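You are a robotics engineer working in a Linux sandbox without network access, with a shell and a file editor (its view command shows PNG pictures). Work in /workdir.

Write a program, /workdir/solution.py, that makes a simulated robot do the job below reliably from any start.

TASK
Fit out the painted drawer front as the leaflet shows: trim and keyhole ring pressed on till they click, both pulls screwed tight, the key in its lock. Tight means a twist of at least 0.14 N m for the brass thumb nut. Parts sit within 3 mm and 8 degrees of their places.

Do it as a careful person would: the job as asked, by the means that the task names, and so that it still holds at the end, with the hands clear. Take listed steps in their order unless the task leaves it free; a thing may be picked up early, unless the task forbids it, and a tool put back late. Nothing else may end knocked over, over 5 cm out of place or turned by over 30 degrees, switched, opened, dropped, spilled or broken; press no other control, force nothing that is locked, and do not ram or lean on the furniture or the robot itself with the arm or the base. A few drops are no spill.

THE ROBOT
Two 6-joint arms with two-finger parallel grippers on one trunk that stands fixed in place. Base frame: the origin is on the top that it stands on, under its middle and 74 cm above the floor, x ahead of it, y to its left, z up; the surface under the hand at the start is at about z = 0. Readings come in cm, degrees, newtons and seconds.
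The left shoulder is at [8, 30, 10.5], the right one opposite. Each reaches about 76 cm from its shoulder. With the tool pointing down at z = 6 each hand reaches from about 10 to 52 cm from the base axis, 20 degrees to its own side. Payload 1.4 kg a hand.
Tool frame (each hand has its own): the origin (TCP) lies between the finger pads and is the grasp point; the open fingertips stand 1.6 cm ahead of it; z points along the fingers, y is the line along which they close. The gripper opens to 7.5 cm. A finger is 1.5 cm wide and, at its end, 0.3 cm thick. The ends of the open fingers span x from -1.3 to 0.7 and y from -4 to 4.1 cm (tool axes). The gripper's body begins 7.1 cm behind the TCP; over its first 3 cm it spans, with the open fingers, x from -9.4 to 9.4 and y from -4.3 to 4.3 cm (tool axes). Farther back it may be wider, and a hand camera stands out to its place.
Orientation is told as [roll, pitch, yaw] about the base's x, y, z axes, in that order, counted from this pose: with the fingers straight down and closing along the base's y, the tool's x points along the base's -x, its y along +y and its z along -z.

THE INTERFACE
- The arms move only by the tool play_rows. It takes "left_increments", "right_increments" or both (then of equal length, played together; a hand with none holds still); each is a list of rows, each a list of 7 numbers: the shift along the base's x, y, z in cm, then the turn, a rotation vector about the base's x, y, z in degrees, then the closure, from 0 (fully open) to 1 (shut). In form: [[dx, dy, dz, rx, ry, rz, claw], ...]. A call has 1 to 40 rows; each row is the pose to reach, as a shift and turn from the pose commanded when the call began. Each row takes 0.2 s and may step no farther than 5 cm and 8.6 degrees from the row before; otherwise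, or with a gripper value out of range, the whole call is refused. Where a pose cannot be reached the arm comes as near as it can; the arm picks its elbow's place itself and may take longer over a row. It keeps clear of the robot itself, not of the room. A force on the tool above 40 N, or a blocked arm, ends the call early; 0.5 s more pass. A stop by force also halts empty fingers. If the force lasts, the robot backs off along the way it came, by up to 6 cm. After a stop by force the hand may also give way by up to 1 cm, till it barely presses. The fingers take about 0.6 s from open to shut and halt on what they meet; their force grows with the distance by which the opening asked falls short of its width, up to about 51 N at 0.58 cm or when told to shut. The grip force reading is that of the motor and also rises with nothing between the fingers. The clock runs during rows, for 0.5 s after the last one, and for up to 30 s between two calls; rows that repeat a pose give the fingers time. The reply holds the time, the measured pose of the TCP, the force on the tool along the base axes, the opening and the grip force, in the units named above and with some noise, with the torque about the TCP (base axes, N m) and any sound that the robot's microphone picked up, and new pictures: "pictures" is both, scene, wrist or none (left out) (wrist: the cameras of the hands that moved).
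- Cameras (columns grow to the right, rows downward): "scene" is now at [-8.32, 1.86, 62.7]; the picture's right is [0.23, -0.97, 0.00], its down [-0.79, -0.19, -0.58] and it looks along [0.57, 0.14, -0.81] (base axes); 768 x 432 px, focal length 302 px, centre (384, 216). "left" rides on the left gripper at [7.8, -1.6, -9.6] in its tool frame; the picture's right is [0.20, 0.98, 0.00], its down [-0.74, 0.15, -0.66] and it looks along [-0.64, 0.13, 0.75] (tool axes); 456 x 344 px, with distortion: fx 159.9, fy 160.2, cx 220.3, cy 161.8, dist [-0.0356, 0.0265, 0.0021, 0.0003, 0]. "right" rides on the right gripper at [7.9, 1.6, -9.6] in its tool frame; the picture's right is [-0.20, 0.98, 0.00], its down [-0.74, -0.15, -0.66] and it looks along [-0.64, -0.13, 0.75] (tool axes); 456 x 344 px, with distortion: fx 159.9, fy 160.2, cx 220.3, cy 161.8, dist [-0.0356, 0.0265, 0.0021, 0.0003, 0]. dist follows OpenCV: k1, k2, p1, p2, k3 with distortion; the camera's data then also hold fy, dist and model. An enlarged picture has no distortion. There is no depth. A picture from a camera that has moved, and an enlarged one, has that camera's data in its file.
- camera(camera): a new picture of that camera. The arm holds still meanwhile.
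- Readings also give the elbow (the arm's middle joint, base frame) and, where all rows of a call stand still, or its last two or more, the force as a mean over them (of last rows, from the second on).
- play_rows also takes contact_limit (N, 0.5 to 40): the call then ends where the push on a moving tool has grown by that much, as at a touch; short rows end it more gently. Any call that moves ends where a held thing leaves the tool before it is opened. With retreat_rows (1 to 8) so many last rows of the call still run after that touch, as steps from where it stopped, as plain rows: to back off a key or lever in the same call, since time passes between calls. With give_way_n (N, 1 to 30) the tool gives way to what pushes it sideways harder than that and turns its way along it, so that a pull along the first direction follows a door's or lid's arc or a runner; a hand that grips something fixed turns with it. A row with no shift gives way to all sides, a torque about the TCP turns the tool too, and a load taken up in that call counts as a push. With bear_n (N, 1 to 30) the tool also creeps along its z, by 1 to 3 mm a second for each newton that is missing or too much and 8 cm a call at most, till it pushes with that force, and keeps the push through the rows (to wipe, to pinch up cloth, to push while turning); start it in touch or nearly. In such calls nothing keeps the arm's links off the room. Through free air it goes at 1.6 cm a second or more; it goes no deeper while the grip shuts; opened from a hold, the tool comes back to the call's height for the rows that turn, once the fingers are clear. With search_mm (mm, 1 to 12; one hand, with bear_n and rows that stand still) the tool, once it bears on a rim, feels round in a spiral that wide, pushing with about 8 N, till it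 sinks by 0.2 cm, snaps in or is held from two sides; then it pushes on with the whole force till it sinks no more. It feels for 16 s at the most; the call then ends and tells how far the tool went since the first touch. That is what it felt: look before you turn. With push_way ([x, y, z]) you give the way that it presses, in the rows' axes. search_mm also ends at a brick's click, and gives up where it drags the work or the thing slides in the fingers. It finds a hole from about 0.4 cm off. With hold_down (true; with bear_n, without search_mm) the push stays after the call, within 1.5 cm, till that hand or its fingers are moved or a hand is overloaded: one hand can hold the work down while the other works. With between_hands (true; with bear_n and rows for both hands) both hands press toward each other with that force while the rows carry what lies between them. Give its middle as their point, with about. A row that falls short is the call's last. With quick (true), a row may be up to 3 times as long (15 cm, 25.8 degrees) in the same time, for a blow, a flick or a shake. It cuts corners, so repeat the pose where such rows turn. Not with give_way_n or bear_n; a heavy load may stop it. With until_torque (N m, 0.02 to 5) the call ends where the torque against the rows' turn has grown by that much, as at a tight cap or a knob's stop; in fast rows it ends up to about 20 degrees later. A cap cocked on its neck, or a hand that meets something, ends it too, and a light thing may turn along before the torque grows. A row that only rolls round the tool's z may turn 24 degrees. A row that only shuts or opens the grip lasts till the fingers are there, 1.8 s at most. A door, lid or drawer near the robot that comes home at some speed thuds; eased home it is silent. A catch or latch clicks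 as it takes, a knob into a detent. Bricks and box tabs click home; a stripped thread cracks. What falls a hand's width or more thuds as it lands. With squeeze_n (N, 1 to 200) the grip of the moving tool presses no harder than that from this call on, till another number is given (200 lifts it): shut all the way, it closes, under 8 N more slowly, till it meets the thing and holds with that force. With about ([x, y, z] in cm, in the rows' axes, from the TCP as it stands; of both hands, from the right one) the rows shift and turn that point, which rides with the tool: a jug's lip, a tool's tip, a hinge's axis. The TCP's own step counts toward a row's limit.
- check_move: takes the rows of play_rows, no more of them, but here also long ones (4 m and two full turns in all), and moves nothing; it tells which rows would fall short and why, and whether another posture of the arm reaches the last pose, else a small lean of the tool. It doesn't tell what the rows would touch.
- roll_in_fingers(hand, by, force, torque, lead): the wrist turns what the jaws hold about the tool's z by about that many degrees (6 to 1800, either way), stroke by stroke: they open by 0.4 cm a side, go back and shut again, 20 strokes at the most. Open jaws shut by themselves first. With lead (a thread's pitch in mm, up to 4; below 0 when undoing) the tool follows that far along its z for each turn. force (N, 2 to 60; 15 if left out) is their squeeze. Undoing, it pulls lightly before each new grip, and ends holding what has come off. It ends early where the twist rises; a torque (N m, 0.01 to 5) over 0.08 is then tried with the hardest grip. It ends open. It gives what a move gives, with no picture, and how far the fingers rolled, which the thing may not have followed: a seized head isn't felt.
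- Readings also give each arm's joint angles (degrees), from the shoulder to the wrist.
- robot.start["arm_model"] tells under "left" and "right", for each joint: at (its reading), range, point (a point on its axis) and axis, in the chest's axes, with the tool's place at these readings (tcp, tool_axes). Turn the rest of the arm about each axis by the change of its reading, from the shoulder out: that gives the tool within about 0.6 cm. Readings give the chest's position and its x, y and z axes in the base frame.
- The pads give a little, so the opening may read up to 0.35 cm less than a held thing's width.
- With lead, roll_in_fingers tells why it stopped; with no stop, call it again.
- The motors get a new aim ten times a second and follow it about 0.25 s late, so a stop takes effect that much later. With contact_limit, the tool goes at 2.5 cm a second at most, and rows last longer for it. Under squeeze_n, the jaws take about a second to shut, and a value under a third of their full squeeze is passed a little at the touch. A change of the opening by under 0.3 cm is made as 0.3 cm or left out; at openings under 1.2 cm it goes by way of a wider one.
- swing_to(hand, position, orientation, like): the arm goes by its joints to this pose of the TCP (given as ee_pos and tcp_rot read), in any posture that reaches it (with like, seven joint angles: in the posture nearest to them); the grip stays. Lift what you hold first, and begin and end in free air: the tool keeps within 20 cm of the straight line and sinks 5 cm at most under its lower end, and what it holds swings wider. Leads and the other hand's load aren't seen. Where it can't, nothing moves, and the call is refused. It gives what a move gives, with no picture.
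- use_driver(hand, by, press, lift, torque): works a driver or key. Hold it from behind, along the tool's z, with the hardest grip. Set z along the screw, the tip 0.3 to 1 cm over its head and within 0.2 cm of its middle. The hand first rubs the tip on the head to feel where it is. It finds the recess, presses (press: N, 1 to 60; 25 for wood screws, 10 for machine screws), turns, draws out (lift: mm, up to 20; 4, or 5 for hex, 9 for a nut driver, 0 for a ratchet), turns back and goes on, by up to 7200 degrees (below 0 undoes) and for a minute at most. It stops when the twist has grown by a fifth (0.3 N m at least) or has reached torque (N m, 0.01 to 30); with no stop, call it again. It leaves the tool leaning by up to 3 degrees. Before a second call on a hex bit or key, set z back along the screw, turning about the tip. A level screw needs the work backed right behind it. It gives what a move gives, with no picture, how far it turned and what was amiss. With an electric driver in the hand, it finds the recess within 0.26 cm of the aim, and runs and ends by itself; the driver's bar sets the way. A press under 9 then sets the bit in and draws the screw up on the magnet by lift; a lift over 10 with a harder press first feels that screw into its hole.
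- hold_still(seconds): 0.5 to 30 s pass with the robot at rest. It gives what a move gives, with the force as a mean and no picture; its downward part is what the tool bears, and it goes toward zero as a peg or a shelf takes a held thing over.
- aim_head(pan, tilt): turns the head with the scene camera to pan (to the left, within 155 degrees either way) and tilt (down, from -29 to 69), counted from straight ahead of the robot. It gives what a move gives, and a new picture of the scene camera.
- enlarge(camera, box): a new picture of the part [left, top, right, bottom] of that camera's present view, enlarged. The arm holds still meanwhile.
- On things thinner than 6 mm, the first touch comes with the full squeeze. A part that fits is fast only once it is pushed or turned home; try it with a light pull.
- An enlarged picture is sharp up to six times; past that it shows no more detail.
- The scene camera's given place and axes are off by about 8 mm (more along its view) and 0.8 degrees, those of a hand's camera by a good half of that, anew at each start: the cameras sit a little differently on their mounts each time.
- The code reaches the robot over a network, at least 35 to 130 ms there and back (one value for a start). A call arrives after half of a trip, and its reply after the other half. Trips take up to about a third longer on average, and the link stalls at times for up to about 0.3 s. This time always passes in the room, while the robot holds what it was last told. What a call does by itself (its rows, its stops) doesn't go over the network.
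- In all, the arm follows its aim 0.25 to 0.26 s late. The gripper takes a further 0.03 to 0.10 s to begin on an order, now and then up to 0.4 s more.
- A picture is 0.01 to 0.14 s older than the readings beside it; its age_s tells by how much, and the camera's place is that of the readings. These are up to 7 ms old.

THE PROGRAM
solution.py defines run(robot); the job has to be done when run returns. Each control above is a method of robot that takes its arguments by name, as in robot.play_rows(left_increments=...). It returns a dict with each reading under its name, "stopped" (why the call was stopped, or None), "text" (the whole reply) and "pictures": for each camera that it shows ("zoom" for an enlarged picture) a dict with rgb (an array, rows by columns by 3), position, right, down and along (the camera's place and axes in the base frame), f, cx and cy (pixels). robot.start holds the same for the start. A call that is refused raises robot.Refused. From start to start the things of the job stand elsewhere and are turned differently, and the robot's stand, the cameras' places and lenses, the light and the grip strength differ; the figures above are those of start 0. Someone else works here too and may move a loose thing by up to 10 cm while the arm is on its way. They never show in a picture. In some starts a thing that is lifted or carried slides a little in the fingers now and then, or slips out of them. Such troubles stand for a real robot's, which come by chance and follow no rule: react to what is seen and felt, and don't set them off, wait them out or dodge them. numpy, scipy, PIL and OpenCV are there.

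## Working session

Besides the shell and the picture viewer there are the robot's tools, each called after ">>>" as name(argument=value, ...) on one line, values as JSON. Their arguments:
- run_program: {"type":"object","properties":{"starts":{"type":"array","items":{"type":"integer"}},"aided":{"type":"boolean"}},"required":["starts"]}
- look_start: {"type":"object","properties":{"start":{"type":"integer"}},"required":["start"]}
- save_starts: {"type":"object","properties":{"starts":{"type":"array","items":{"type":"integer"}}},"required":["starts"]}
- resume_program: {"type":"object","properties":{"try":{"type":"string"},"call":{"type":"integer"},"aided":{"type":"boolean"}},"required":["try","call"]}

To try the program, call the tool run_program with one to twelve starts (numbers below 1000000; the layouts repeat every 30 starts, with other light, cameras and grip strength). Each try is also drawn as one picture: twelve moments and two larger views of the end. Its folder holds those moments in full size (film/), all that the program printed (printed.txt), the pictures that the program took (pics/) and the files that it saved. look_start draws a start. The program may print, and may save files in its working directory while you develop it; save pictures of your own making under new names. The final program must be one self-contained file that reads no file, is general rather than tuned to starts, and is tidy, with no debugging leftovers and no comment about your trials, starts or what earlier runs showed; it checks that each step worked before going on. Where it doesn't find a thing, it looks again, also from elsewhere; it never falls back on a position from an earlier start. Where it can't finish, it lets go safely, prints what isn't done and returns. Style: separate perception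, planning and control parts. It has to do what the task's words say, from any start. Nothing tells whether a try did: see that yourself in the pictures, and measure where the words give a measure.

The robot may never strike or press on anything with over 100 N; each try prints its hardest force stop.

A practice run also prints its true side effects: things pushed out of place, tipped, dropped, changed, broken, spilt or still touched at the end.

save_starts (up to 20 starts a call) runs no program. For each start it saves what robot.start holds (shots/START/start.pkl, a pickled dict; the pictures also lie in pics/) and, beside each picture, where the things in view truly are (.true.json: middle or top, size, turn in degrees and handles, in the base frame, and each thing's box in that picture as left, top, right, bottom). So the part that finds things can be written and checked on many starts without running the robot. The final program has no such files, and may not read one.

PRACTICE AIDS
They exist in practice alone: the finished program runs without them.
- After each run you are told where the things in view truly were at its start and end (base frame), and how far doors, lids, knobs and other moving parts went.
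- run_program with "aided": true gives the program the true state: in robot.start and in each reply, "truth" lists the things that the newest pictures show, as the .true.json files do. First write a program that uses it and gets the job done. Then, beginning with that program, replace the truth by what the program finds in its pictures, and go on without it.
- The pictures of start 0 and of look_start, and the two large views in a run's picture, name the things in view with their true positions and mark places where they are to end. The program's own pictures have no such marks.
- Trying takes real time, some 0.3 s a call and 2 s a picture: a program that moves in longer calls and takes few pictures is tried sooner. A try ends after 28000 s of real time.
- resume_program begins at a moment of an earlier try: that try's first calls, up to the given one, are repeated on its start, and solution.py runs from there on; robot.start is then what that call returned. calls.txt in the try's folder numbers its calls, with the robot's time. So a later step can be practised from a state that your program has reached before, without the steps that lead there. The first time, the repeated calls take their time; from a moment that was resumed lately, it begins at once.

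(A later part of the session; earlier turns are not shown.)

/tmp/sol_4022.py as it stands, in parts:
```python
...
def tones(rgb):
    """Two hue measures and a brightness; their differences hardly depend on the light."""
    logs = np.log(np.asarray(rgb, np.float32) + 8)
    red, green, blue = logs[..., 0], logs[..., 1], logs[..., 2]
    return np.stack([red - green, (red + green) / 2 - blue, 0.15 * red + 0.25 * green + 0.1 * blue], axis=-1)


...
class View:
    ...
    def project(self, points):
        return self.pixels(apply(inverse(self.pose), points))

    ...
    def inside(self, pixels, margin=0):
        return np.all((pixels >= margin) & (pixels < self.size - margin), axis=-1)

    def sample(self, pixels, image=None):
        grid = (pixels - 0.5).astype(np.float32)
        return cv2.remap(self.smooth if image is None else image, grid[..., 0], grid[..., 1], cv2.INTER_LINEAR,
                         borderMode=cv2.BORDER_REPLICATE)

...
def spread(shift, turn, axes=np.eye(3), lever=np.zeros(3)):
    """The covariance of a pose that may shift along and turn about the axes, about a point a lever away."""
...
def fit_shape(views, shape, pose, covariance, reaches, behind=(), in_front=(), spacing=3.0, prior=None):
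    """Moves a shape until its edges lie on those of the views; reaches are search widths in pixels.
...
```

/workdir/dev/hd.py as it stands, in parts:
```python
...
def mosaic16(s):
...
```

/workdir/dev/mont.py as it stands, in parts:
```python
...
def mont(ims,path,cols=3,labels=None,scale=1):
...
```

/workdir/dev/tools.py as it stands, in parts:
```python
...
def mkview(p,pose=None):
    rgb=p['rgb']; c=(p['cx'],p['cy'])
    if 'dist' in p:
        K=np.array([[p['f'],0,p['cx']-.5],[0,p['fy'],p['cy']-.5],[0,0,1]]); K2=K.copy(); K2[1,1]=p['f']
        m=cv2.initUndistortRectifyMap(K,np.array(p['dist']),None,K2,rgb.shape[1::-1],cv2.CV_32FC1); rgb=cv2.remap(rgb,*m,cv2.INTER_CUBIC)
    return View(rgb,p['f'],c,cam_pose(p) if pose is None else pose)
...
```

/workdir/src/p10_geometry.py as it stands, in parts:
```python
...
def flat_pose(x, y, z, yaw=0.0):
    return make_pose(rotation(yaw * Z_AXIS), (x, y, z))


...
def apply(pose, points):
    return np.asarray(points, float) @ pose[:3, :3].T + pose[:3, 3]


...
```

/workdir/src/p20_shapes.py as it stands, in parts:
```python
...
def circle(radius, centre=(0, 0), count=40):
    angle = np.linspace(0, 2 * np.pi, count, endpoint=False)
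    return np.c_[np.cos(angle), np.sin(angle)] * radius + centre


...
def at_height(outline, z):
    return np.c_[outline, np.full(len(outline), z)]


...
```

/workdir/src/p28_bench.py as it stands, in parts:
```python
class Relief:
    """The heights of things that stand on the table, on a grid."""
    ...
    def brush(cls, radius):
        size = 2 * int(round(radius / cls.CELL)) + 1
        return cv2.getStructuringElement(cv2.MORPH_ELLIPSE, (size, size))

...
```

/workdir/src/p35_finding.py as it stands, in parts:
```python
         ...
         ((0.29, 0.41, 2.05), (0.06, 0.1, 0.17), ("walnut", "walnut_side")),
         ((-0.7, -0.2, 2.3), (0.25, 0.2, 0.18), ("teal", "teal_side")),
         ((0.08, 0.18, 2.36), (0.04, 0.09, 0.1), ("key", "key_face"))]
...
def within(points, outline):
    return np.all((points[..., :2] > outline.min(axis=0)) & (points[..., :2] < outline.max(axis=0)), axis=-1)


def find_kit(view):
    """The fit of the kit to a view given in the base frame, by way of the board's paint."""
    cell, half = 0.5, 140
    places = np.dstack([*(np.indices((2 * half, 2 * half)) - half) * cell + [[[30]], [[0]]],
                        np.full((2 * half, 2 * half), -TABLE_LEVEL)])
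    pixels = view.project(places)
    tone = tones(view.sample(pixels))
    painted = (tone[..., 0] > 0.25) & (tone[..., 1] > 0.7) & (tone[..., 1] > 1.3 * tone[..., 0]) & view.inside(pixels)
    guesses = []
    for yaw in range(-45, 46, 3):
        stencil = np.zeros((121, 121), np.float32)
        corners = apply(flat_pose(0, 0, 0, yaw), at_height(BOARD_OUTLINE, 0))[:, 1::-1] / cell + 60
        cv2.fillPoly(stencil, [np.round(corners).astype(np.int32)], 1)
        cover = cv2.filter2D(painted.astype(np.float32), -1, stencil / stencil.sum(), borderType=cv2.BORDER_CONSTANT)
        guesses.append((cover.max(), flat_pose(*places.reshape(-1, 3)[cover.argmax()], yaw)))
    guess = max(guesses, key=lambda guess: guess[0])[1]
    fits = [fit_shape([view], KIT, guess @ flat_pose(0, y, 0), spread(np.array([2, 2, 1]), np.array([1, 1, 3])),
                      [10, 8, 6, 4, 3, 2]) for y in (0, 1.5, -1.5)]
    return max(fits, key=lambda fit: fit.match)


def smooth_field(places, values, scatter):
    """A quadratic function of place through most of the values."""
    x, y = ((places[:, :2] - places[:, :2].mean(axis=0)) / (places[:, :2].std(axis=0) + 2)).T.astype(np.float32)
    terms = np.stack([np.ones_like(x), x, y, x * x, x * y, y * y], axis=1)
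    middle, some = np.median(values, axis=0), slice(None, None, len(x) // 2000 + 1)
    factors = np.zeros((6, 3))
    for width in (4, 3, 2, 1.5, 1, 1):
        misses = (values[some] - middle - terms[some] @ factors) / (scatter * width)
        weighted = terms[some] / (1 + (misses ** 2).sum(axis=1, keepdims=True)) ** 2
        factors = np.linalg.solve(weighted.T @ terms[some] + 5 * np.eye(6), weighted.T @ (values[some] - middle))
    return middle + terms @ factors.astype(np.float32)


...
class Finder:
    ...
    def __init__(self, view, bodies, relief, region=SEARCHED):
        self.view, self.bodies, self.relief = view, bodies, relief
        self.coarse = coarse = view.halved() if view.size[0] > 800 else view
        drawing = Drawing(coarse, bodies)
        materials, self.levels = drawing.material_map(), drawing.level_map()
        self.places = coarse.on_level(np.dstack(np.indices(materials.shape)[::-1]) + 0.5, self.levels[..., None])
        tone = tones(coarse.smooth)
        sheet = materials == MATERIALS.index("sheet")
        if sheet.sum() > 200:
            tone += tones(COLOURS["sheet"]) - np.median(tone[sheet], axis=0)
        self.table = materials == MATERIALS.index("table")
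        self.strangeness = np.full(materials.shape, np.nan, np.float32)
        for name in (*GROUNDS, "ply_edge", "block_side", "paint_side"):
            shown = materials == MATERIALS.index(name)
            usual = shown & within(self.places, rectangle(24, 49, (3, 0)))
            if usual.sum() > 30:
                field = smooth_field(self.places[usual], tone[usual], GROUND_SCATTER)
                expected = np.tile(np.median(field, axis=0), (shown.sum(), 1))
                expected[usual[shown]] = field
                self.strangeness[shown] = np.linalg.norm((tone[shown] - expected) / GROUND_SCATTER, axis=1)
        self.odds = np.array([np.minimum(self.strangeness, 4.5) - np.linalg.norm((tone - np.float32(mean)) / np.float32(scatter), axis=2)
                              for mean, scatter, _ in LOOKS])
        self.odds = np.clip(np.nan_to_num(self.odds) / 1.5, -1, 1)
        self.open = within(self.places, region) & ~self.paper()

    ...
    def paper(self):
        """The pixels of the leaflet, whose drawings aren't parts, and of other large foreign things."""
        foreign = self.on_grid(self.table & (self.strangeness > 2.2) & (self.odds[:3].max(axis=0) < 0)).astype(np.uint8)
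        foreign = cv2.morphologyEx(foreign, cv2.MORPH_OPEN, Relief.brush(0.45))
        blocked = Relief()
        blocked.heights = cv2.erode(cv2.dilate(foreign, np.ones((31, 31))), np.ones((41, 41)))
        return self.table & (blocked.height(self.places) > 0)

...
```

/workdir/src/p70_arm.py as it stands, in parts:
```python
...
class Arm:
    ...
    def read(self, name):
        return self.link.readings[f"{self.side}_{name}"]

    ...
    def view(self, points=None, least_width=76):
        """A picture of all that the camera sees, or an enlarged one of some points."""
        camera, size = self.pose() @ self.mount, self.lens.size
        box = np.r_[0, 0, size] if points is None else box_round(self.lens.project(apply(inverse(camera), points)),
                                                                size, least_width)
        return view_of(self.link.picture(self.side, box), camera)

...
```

View /workdir/pics/o.png

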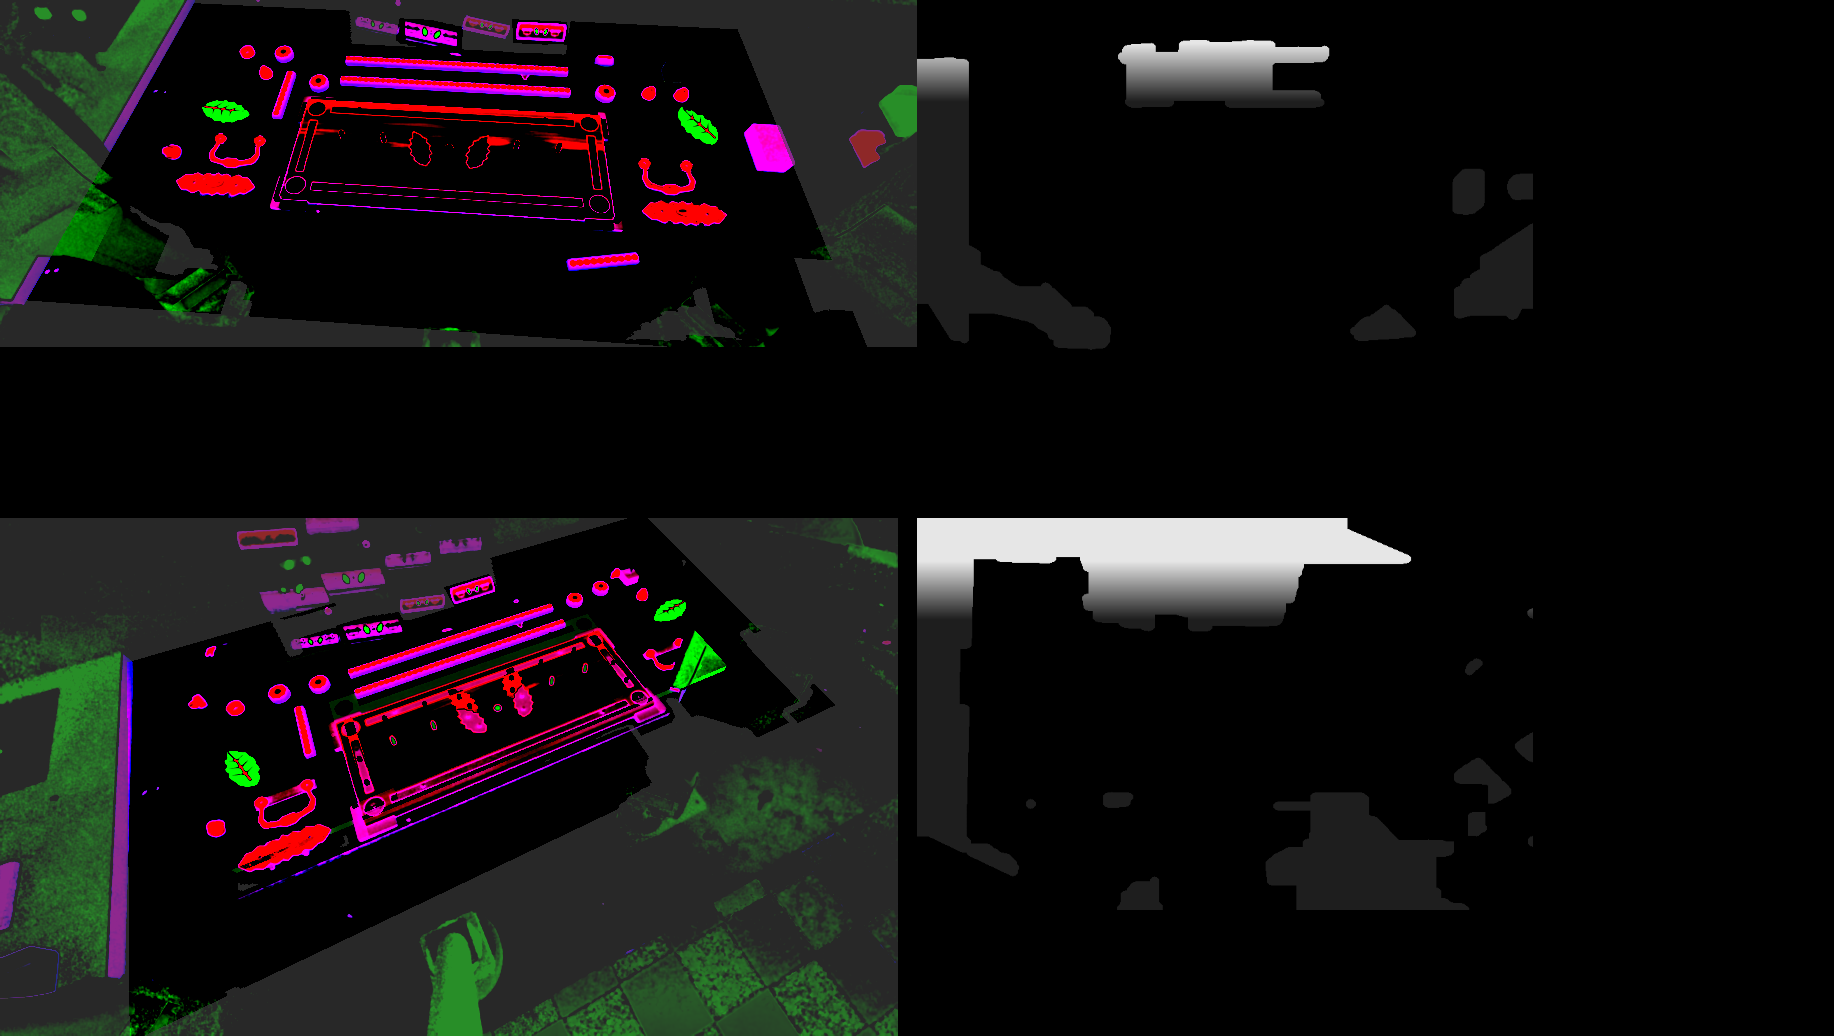

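```bash
cd /workdir && python3 - <<'E'
p='/workdir/src/p35_finding.py'; s=open(p).read()
s=s.replace("((-0.7, -0.2, 2.3), (0.25, 0.2, 0.18)","((-0.75, -0.2, 2.3), (0.17, 0.17, 0.18)")
s=s.replace('''        stencil = np.zeros((121, 121), np.float32)
        corners = apply(flat_pose(0, 0, 0, yaw), at_height(BOARD_OUTLINE, 0))[:, 1::-1] / cell + 60
        cv2.fillPoly(stencil, [np.round(corners).astype(np.int32)], 1)
        cover = cv2.filter2D(painted.astype(np.float32), -1, stencil / stencil.sum(), borderType=cv2.BORDER_CONSTANT)
''','''        stencil = np.zeros((121, 121), np.float32)
        corners = apply(flat_pose(0, 0, 0, yaw), at_height(BOARD_OUTLINE, 0))[:, 1::-1] / cell + 60
        cv2.fillPoly(stencil, [np.round(corners).astype(np.int32)], 1)
        stencil = 2 * stencil - cv2.dilate(stencil, np.ones((9, 9)))
        cover = cv2.filter2D(painted.astype(np.float32), -1, stencil, borderType=cv2.BORDER_CONSTANT)
''')
s=s.replace('''    fits = [fit_shape([view], KIT, guess @ flat_pose(0, y, 0), spread(np.array([2, 2, 1]), np.array([1, 1, 3])),
                      [10, 8, 6, 4, 3, 2]) for y in (0, 1.5, -1.5)]''','''    fits = [fit_shape([view], KIT, guess @ flat_pose(x, y, 0), spread(np.array([2, 2, 1]), np.array([1, 1, 3])),
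                      [8, 6, 4, 3, 2]) for x, y in [(0, 0), *circle(1.5, count=4)]]''')
s=s.replace('''    """A quadratic function of place through most of the values."""''','''    """A polynomial function of place through most of the values."""''')
s=s.replace("x * x, x * y, y * y], axis=1)","x * x, x * y, y * y, x ** 3, x ** 4], axis=1)").replace("np.zeros((6, 3))","np.zeros((8, 3))").replace("5 * np.eye(6)","2 * np.eye(8)")
s=s.replace("for width in (4, 3, 2, 1.5, 1, 1):","for width in (8, 5, 3, 2, 1.5, 1.5):")
s=s.replace("np.minimum(self.strangeness, 4.5)","np.minimum(self.strangeness, 4.0)")
s=s.replace('''        self.open = within(self.places, region) & ~self.paper()''','''        borders = cv2.morphologyEx(materials, cv2.MORPH_GRADIENT, np.ones((3, 3))) > 0
        self.odds[:, borders] *= 0.45
        self.open = within(self.places, region) & ~self.paper()''')
s=s.replace("cv2.erode(cv2.dilate(foreign, np.ones((31, 31))), np.ones((41, 41)))","cv2.erode(cv2.dilate(foreign, np.ones((41, 81))), np.ones((47, 87)))")
s=s.replace("foreign = cv2.morphologyEx(foreign, cv2.MORPH_OPEN, Relief.brush(0.45))","foreign = cv2.morphologyEx(foreign, cv2.MORPH_OPEN, Relief.brush(0.3))")
open(p,'w').write(s)
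E
python3 /tmp/a.py 0 5 6 | cut -c1-200
```

```text
kit [0.02 0.32 0.59] yaw -0.8 m 0.86 0.3s
kit [0.19 0.2  0.67] yaw -0.9 m 0.90 0.3s
kit [0.16 0.24 0.66] yaw -0.8 m 0.90 0.3s
0 time 0.3193206787109375 6.100896835327148 20 19
  * [19.5 -0.  -2. ] long mo t0 y-180 a63.9 m0.99 q0.99
  * [14.7  0.  -2. ] long mo t0 y180 a65.5 m1.00 q1.00
  * [ -7.2 -34.5  -1.2] back pl t1 y-180 a26.0 m0.87 q0.87
  * [ 6.5 37.9 -2.1] left le t1 y-116 a10.1 m0.94 q0.72 | left le t1 y63 a9.5 m0.69 q0.51 | right l t1 y112 a9.0 m0.60 q0.41 | right l t5 y-86 a8.6 m0.45 q0.32
  * [-14.6 -22.5  -3.4] short m t1 y-170 a16.3 m0.98 q0.98
  * [  9.  -40.3  -2.1] right l t0 y56 a10.6 m0.96 q0.72 | right l t0 y56 a10.6 m0.96 q0.72 | right l t1 y-123 a9.6 m0.67 q0.47 | right l t0 y-122 a9.6 m0.65 q0.45
  * [-7.2 34.5 -1.2] back pl t0 y180 a25.5 m0.89 q0.89
  * [10.9 29.1 -2.1] short m t1 y-90 a14.5 m0.98 q0.98
  * [  1.1 -33.5  -1.6] bail t1 y-0 a15.1 m0.94 q0.94
  * [ 1.1 33.6 -1.6] bail t1 y-0 a14.8 m0.94 q0.94
  * [ 14.8 -26.   -2. ] rosette t1 y144 a7.1 m0.91 q0.91 | rosette t0 y-171 a7.1 m0.90 q0.90 | rosette t32 y-150 a5.7 m0.51 q0.46 | keyhole t86 y165 a4.9 m0.55 q0.55
  * [13.8 23.6 -2. ] rosette t0 y-114 a7.4 m0.90 q0.90 | rosette t0 y-159 a7.4 m0.89 q0.89 | rosette t30 y-95 a5.8 m0.50 q0.45
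  * [20.2 31.5 -2. ] rosette t0 y-134 a7.0 m0.88 q0.88 | rosette t0 y-136 a7.0 m0.85 q0.85 | rosette t34 y167 a5.3 m0.43 q0.35 | rosette t33 y-114 a5.0 m0.42 q0.31
  * [ 22.1 -26.8  -1.7] rosette t43 y7 a4.8 m0.66 q0.66 | rosette t28 y-24 a4.4 m0.48 q0.47 | rosette t31 y28 a4.1 m0.41 q0.38
  * [-1.5 43.4 -2.3] thumb n t93 y-92 a5.0 m0.92 q0.92 | thumb n t92 y-128 a5.0 m0.90 q0.90 | thumb n t123 y-115 a4.8 m0.87 q0.87 | thumb n t119 y178 a4.5 m0.81 q0.81
  * [ 15.4 -39.1  -2.1] thumb n t0 y143 a5.3 m0.89 q0.89 | thumb n t88 y26 a5.0 m0.88 q0.88 | thumb n t121 y147 a4.9 m0.84 q0.84 | thumb n t118 y122 a4.4 m0.81 q0.81
  * [20.4 38.5 -2. ] keyhole t0 y-143 a5.1 m0.94 q0.94 | thumb n t124 y-178 a5.0 m0.79 q0.79 | thumb n t125 y-101 a5.0 m0.78 q0.78 | thumb n t121 y-138 a4.9 m0.67 q0.67
  * [ 15.4 -33.6  -2.1] thumb n t1 y152 a4.7 m0.90 q0.90 | thumb n t91 y-133 a4.5 m0.87 q0.87 | thumb n t124 y150 a4.5 m0.86 q0.86 | thumb n t117 y122 a4.1 m0.76 q0.76
  * [15.5 33.6 -2.1] thumb n t1 y-148 a4.5 m0.89 q0.89 | thumb n t122 y-145 a4.5 m0.86 q0.86 | thumb n t90 y97 a4.3 m0.87 q0.87 | thumb n t120 y-98 a3.9 m0.82 q0.82
    [ 1.7 -7.1  0.9] keyhole t43 y-5 a2.1 m0.48 q0.42
kit [2.28 0.56 0.79] yaw -0.6 m 0.27 0.3s
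kit [2.11 0.01 0.95] yaw 0.0 m 0.27 0.3s
kit [2.52 0.75 0.9 ] yaw -0.8 m 0.26 0.3s
5 time 0.37166452407836914 9.538394212722778 27 16
  * [15.1  0.  -2.6] long mo t2 y-179 a68.4 m0.96 q0.96
  * [-10.8  34.8  -2. ] back pl t5 y-179 a26.6 m0.75 q0.75
  * [-3.2 33.4 -1.3] bail t3 y-0 a16.5 m0.95 q0.95 | bail t4 y-0 a16.2 m0.91 q0.91
  * [ 3.6 38.3 -1.7] left le t3 y0 a9.6 m0.89 q0.66 | left le t3 y0 a9.6 m0.87 q0.64 | left le t0 y180 a8.7 m0.55 q0.36 | left le t1 y179 a8.3 m0.55 q0.33
  * [ 6.1 28.9 -1.7] short m t4 y-90 a13.6 m0.97 q0.97
  * [  4.3 -40.1  -2.1] right l t2 y120 a8.5 m0.94 q0.68 | right l t2 y-61 a7.6 m0.73 q0.46 | left le t1 y-108 a6.9 m0.61 q0.36
    [ 7.9 13.8  0.6] short m t9 y173 a8.1 m0.82 q0.53
  * [15.3 31.3 -2.1] rosette t2 y-179 a7.6 m0.85 q0.85 | rosette t2 y-135 a7.7 m0.83 q0.83 | rosette t26 y112 a6.3 m0.44 q0.42 | keyhole t45 y-165 a5.0 m0.48 q0.48
  * [14.5 24.9 -2.1] rosette t3 y-135 a7.1 m0.88 q0.88 | rosette t3 y-180 a7.1 m0.87 q0.87 | keyhole t2 y-171 a5.4 m0.63 q0.63 | rosette t26 y-79 a5.9 m0.46 q0.46
  * [ 15.2 -30.8  -2. ] rosette t3 y-180 a6.4 m0.93 q0.93 | rosette t3 y136 a6.4 m0.91 q0.91 | thumb n t90 y52 a4.4 m0.60 q0.60 | keyhole t95 y138 a5.1 m0.55 q0.55
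  * [ 8.5  3.5 -0.1] short m t6 y-176 a8.7 m0.86 q0.61
  * [ 14.5 -24.5  -2.1] rosette t3 y179 a6.1 m0.90 q0.90 | rosette t3 y135 a6.0 m0.90 q0.89 | rosette t24 y59 a5.3 m0.54 q0.49 | keyhole t81 y143 a4.4 m0.56 q0.56
  * [ -3.  -29.3  -0.5] thumb n t126 y30 a2.8 m0.55 q0.48 | keyhole t44 y-1 a3.3 m0.42 q0.42 | thumb n t95 y-0 a2.8 m0.45 q0.37 | keyhole t40 y30 a2.8 m0.41 q0.34
  * [15.5 38.2 -2. ] keyhole t1 y-168 a5.6 m0.94 q0.94 | thumb n t127 y165 a5.7 m0.80 q0.80 | thumb n t122 y-127 a5.8 m0.76 q0.76 | thumb n t124 y-105 a5.7 m0.71 q0.71
  * [20.2 44.4 -1.9] thumb n t124 y51 a3.9 m0.55 q0.55 | thumb n t89 y-38 a3.8 m0.52 q0.51 | thumb n t122 y-159 a4.1 m0.50 q0.50 | thumb n t121 y-122 a4.0 m0.49 q0.49
  * [-4.2 42.8 -2.1] thumb n t1 y-158 a4.7 m0.79 q0.79 | thumb n t122 y-142 a4.7 m0.64 q0.64 | thumb n t101 y-161 a4.4 m0.62 q0.62 | thumb n t118 y-122 a4.4 m0.58 q0.58
    [  1.8 -14.4   0.9] keyhole t55 y1 a2.3 m0.35 q0.35
  * [ 10.2 -37.6  -2.1] thumb n t1 y140 a4.5 m0.94 q0.94 | thumb n t124 y136 a4.2 m0.84 q0.84 | thumb n t88 y-8 a4.3 m0.82 q0.82 | thumb n t120 y48 a4.2 m0.64 q0.64
    [ -3.2 -35.   -0.7] keyhole t91 y9 a2.0 m0.43 q0.32 | keyhole t89 y-153 a2.0 m0.44 q0.40 | keyhole t95 y-152 a1.7 m0.40 q0.30
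    [-13.2  25.5  -1.8] thumb n t116 y91 a3.9 m0.34 q0.34
    [ -7.3 -30.4  -1.1] keyhole t53 y-29 a1.9 m0.65 q0.65 | keyhole t49 y-60 a1.7 m0.51 q0.46 | keyhole t48 y-1 a1.6 m0.52 q0.34
    [  8.1 -15.9   0.9] keyhole t49 y-7 a1.1 m0.58 q0.33
    [ 8.1 -8.3  0.9] keyhole t49 y-3 a1.1 m0.66 q0.37
    [1.8 8.3 0.9] keyhole t54 y18 a1.8 m0.34 q0.34
    [ 8.1 -3.5  0.9] keyhole t49 y-7 a1.2 m0.73 q0.45
    [  0.6 -10.1   2.6] keyhole t55 y12 a1.5 m0.44 q0.36
    [  8.1 -11.2   0.9] keyhole t53 y10 a1.1 m0.64 q0.35 | keyhole t47 y-15 a1.0 m0.61 q0.32
kit [ 4.64  0.29 -1.01] yaw 0.6 m 0.29 0.3s
kit [ 3.02 -0.07 -0.81] yaw 0.5 m 0.30 0.3s
kit [ 3.15  0.3  -1.12] yaw 0.5 m 0.28 0.3s
6 time 0.3903777599334717 7.959138870239258 22 16
  * [17.   0.1 -1.7] long mo t2 y-180 a64.1 m0.97 q0.97
  * [12.2  0.  -1.8] long mo t1 y-180 a65.1 m0.98 q0.98
  * [ -9.8 -34.4  -1.3] back pl t2 y-180 a26.1 m0.87 q0.87
  * [  5.8 -38.6  -2.1] right l t1 y-0 a9.6 m0.95 q0.69 | right l t1 y-0 a9.6 m0.95 q0.68 | right l t2 y-179 a8.5 m0.58 q0.37 | right l t1 y-179 a8.6 m0.58 q0.38
  * [ 8.5 29.2 -2. ] short m t1 y-90 a14.9 m0.99 q0.99
  * [  8.5 -29.   -2.1] short m t2 y-90 a12.4 m0.99 q0.99
  * [ 18.7 -33.   -2. ] rosette t2 y150 a8.3 m0.88 q0.88 | rosette t2 y-166 a8.2 m0.87 q0.87 | keyhole t84 y-8 a5.4 m0.61 q0.61 | keyhole t94 y-11 a5.6 m0.55 q0.55
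    [16.8 47.8 -1.7] rosette t98 y147 a4.4 m0.40 q0.37 | rosette t87 y81 a5.1 m0.36 q0.33 | rosette t95 y-55 a3.9 m0.39 q0.32
  * [18.  31.9 -2. ] rosette t1 y-135 a7.2 m0.92 q0.92 | rosette t1 y-109 a7.1 m0.77 q0.77 | rosette t31 y156 a5.4 m0.51 q0.44 | rosette t28 y179 a5.1 m0.49 q0.37
  * [16.3 24.7 -1.1] rosette t2 y-136 a6.6 m0.92 q0.92 | rosette t1 y-135 a6.9 m0.89 q0.89 | rosette t1 y-128 a6.9 m0.86 q0.86 | rosette t31 y154 a5.6 m0.49 q0.44
  * [ 10.5 -24.2  -0.1] rosette t1 y-178 a6.2 m0.81 q0.78 | rosette t1 y-133 a6.2 m0.81 q0.78 | keyhole t45 y-168 a4.8 m0.53 q0.53 | keyhole t37 y-140 a5.0 m0.48 q0.48
  * [ -1.9 -33.   -1.5] bail t4 y1 a11.1 m0.43 q0.40
    [-10.9   8.1  -1.1] keyhole t60 y1 a1.9 m0.42 q0.42
  * [ 13.2 -39.2  -2.1] thumb n t2 y159 a4.6 m0.91 q0.91 | thumb n t90 y-113 a4.4 m0.86 q0.86 | thumb n t121 y161 a4.4 m0.85 q0.85 | thumb n t121 y118 a4.2 m0.76 q0.76
  * [18.2 38.9 -2. ] keyhole t0 y-140 a4.4 m0.96 q0.96 | thumb n t120 y-169 a4.7 m0.91 q0.91 | thumb n t122 y-109 a4.6 m0.91 q0.91 | thumb n t122 y-141 a4.6 m0.74 q0.74
  * [ 13.2 -33.6  -2.1] thumb n t3 y161 a4.5 m0.89 q0.89 | thumb n t93 y-136 a4.3 m0.87 q0.87 | thumb n t122 y165 a4.2 m0.87 q0.87 | thumb n t121 y-173 a4.0 m0.74 q0.74
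    [ 15.9 -38.5  -1.1] keyhole t46 y-18 a2.5 m0.46 q0.46 | keyhole t32 y10 a3.2 m0.38 q0.38 | keyhole t39 y36 a2.9 m0.35 q0.35
  * [16.5 42.2 -2.1] thumb n t2 y-149 a2.5 m0.66 q0.44 | keyhole t87 y113 a2.8 m0.54 q0.52 | keyhole t92 y112 a2.6 m0.49 q0.41 | thumb n t121 y149 a2.3 m0.49 q0.31
  * [ 7.1 22.8  1.7] thumb n t92 y40 a2.5 m0.55 q0.39
    [-0.9 -7.4  0.9] keyhole t43 y5 a2.1 m0.48 q0.45 | keyhole t45 y-21 a2.4 m0.43 q0.43
    [-10.9  11.4  -1.1] keyhole t60 y-20 a1.8 m0.42 q0.40 | keyhole t59 y8 a1.8 m0.37 q0.36
    [-10.9   5.2  -1.1] keyhole t60 y6 a1.6 m0.42 q0.38 | keyhole t60 y-23 a1.6 m0.40 q0.35
```

View /workdir/pics/o.png

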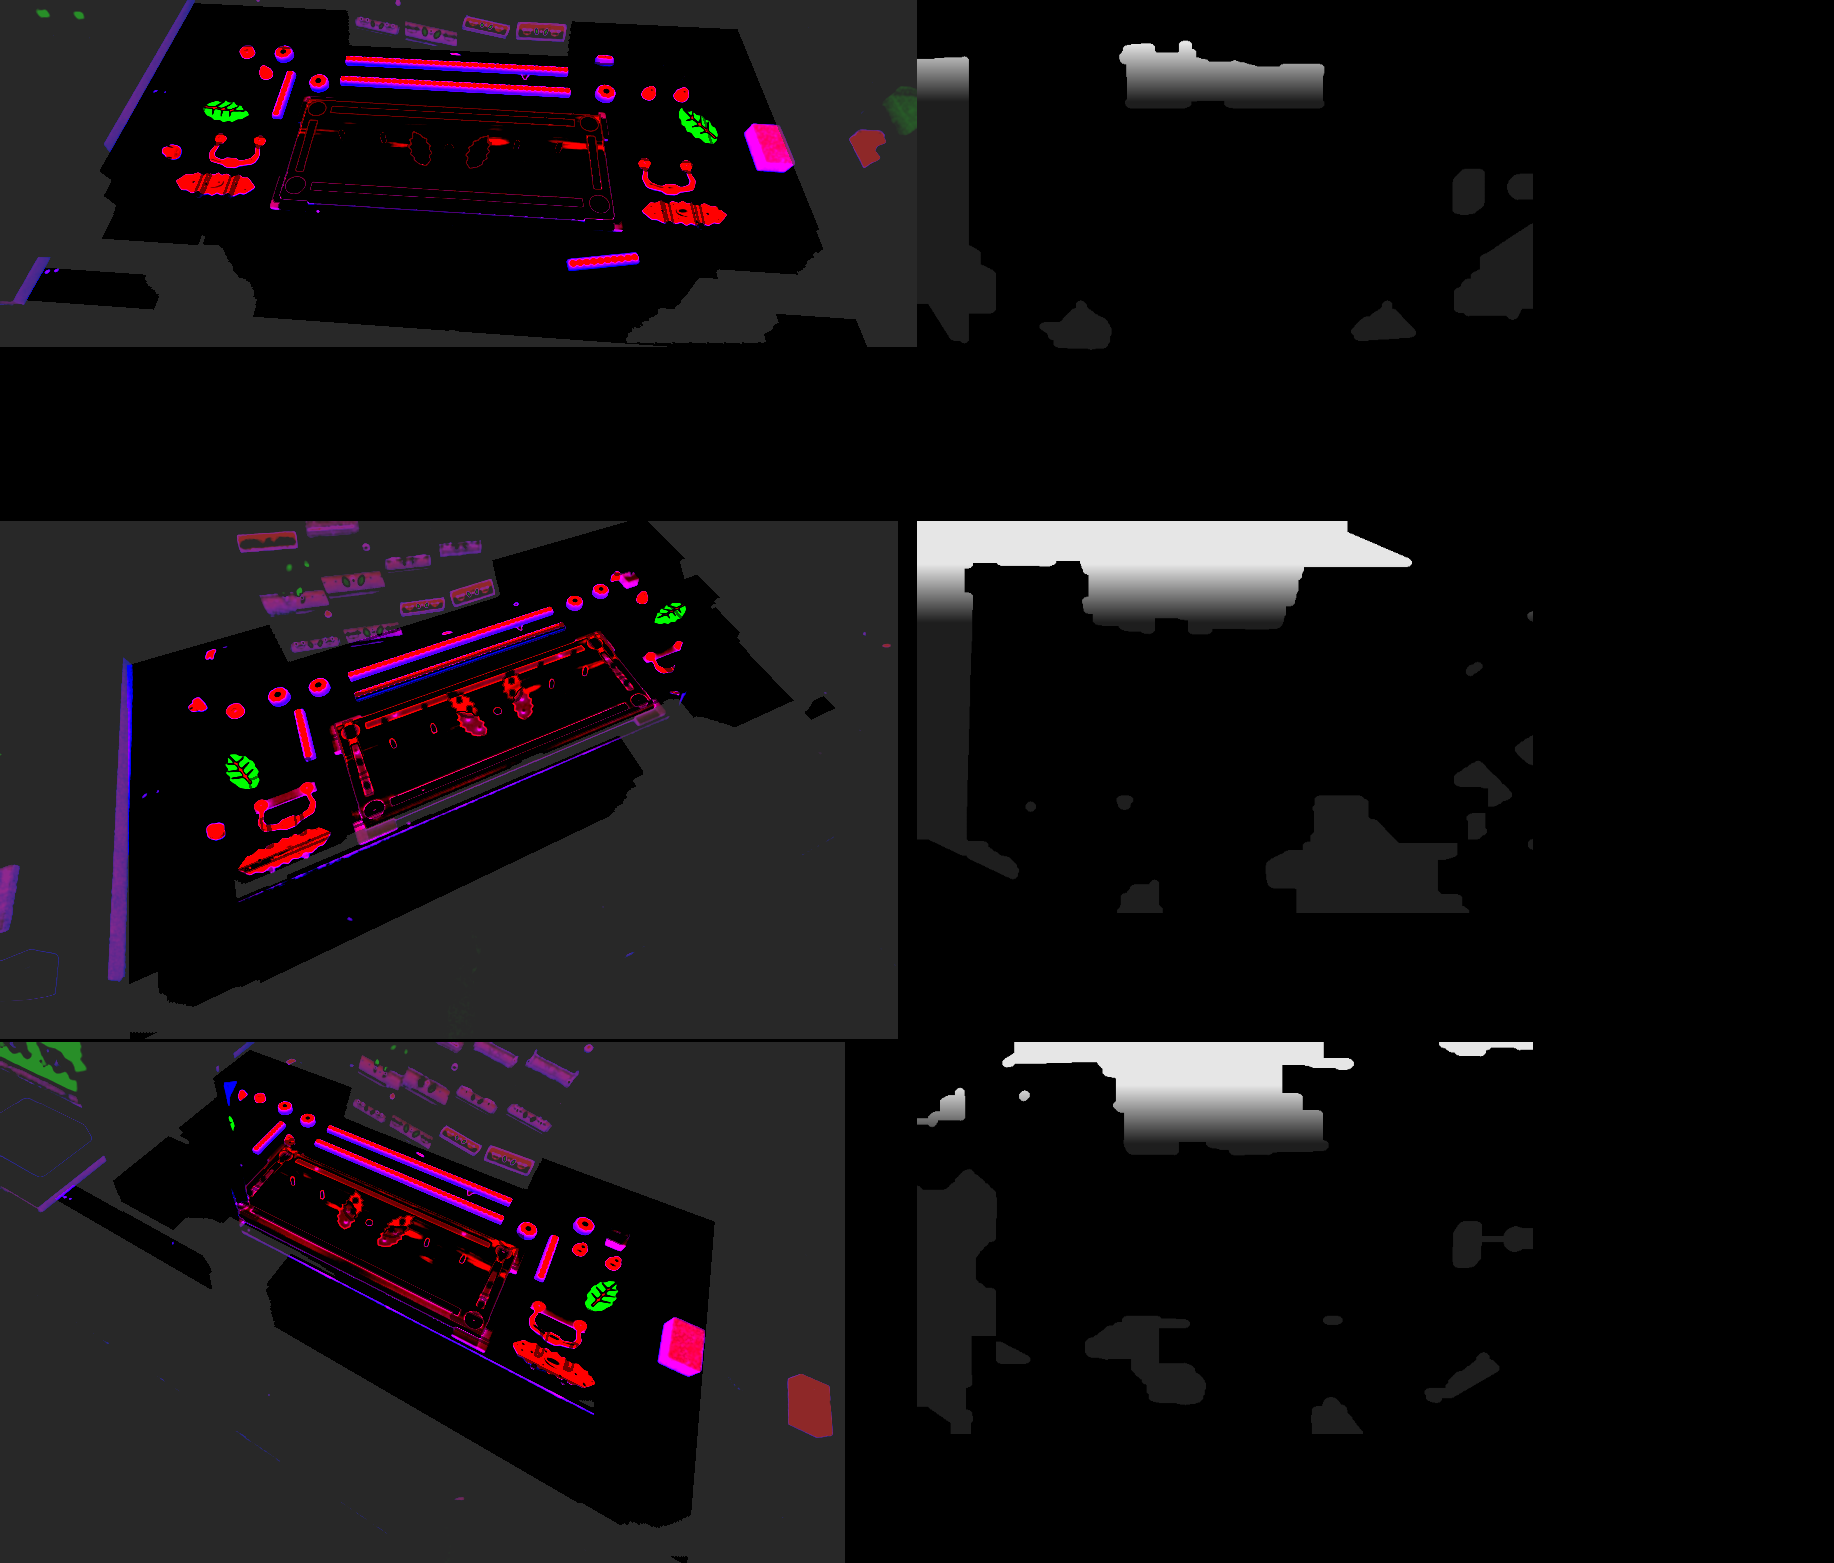

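```bash
cd /workdir && cat > /tmp/b.py <<'E'
import sys; sys.path.insert(0,'dev')
from hd import *
ims=[]
for s in (0,5,6):
    v,L,o=mosaic16(s); view=mkview(o['pictures']['scene'])
    cell, half = 0.5, 140
    places = np.dstack([*(np.indices((2 * half, 2 * half)) - half) * cell + [[[30]], [[0]]], np.full((2 * half, 2 * half), -TABLE_LEVEL)])
    pixels = view.project(places); c=view.sample(pixels); tone=tones(c)
    painted = (tone[..., 0] > 0.25) & (tone[..., 1] > 0.7) & (tone[..., 1] > 1.3 * tone[..., 0]) & view.inside(pixels)
    ims+=[c.astype('u1')[::-1,::-1],np.dstack([painted[::-1,::-1]*255]*3).astype('u1')]
mont(ims,'pics/o.png',2,scale=2)
E
python3 /tmp/b.py
```

```text
(no output)
```

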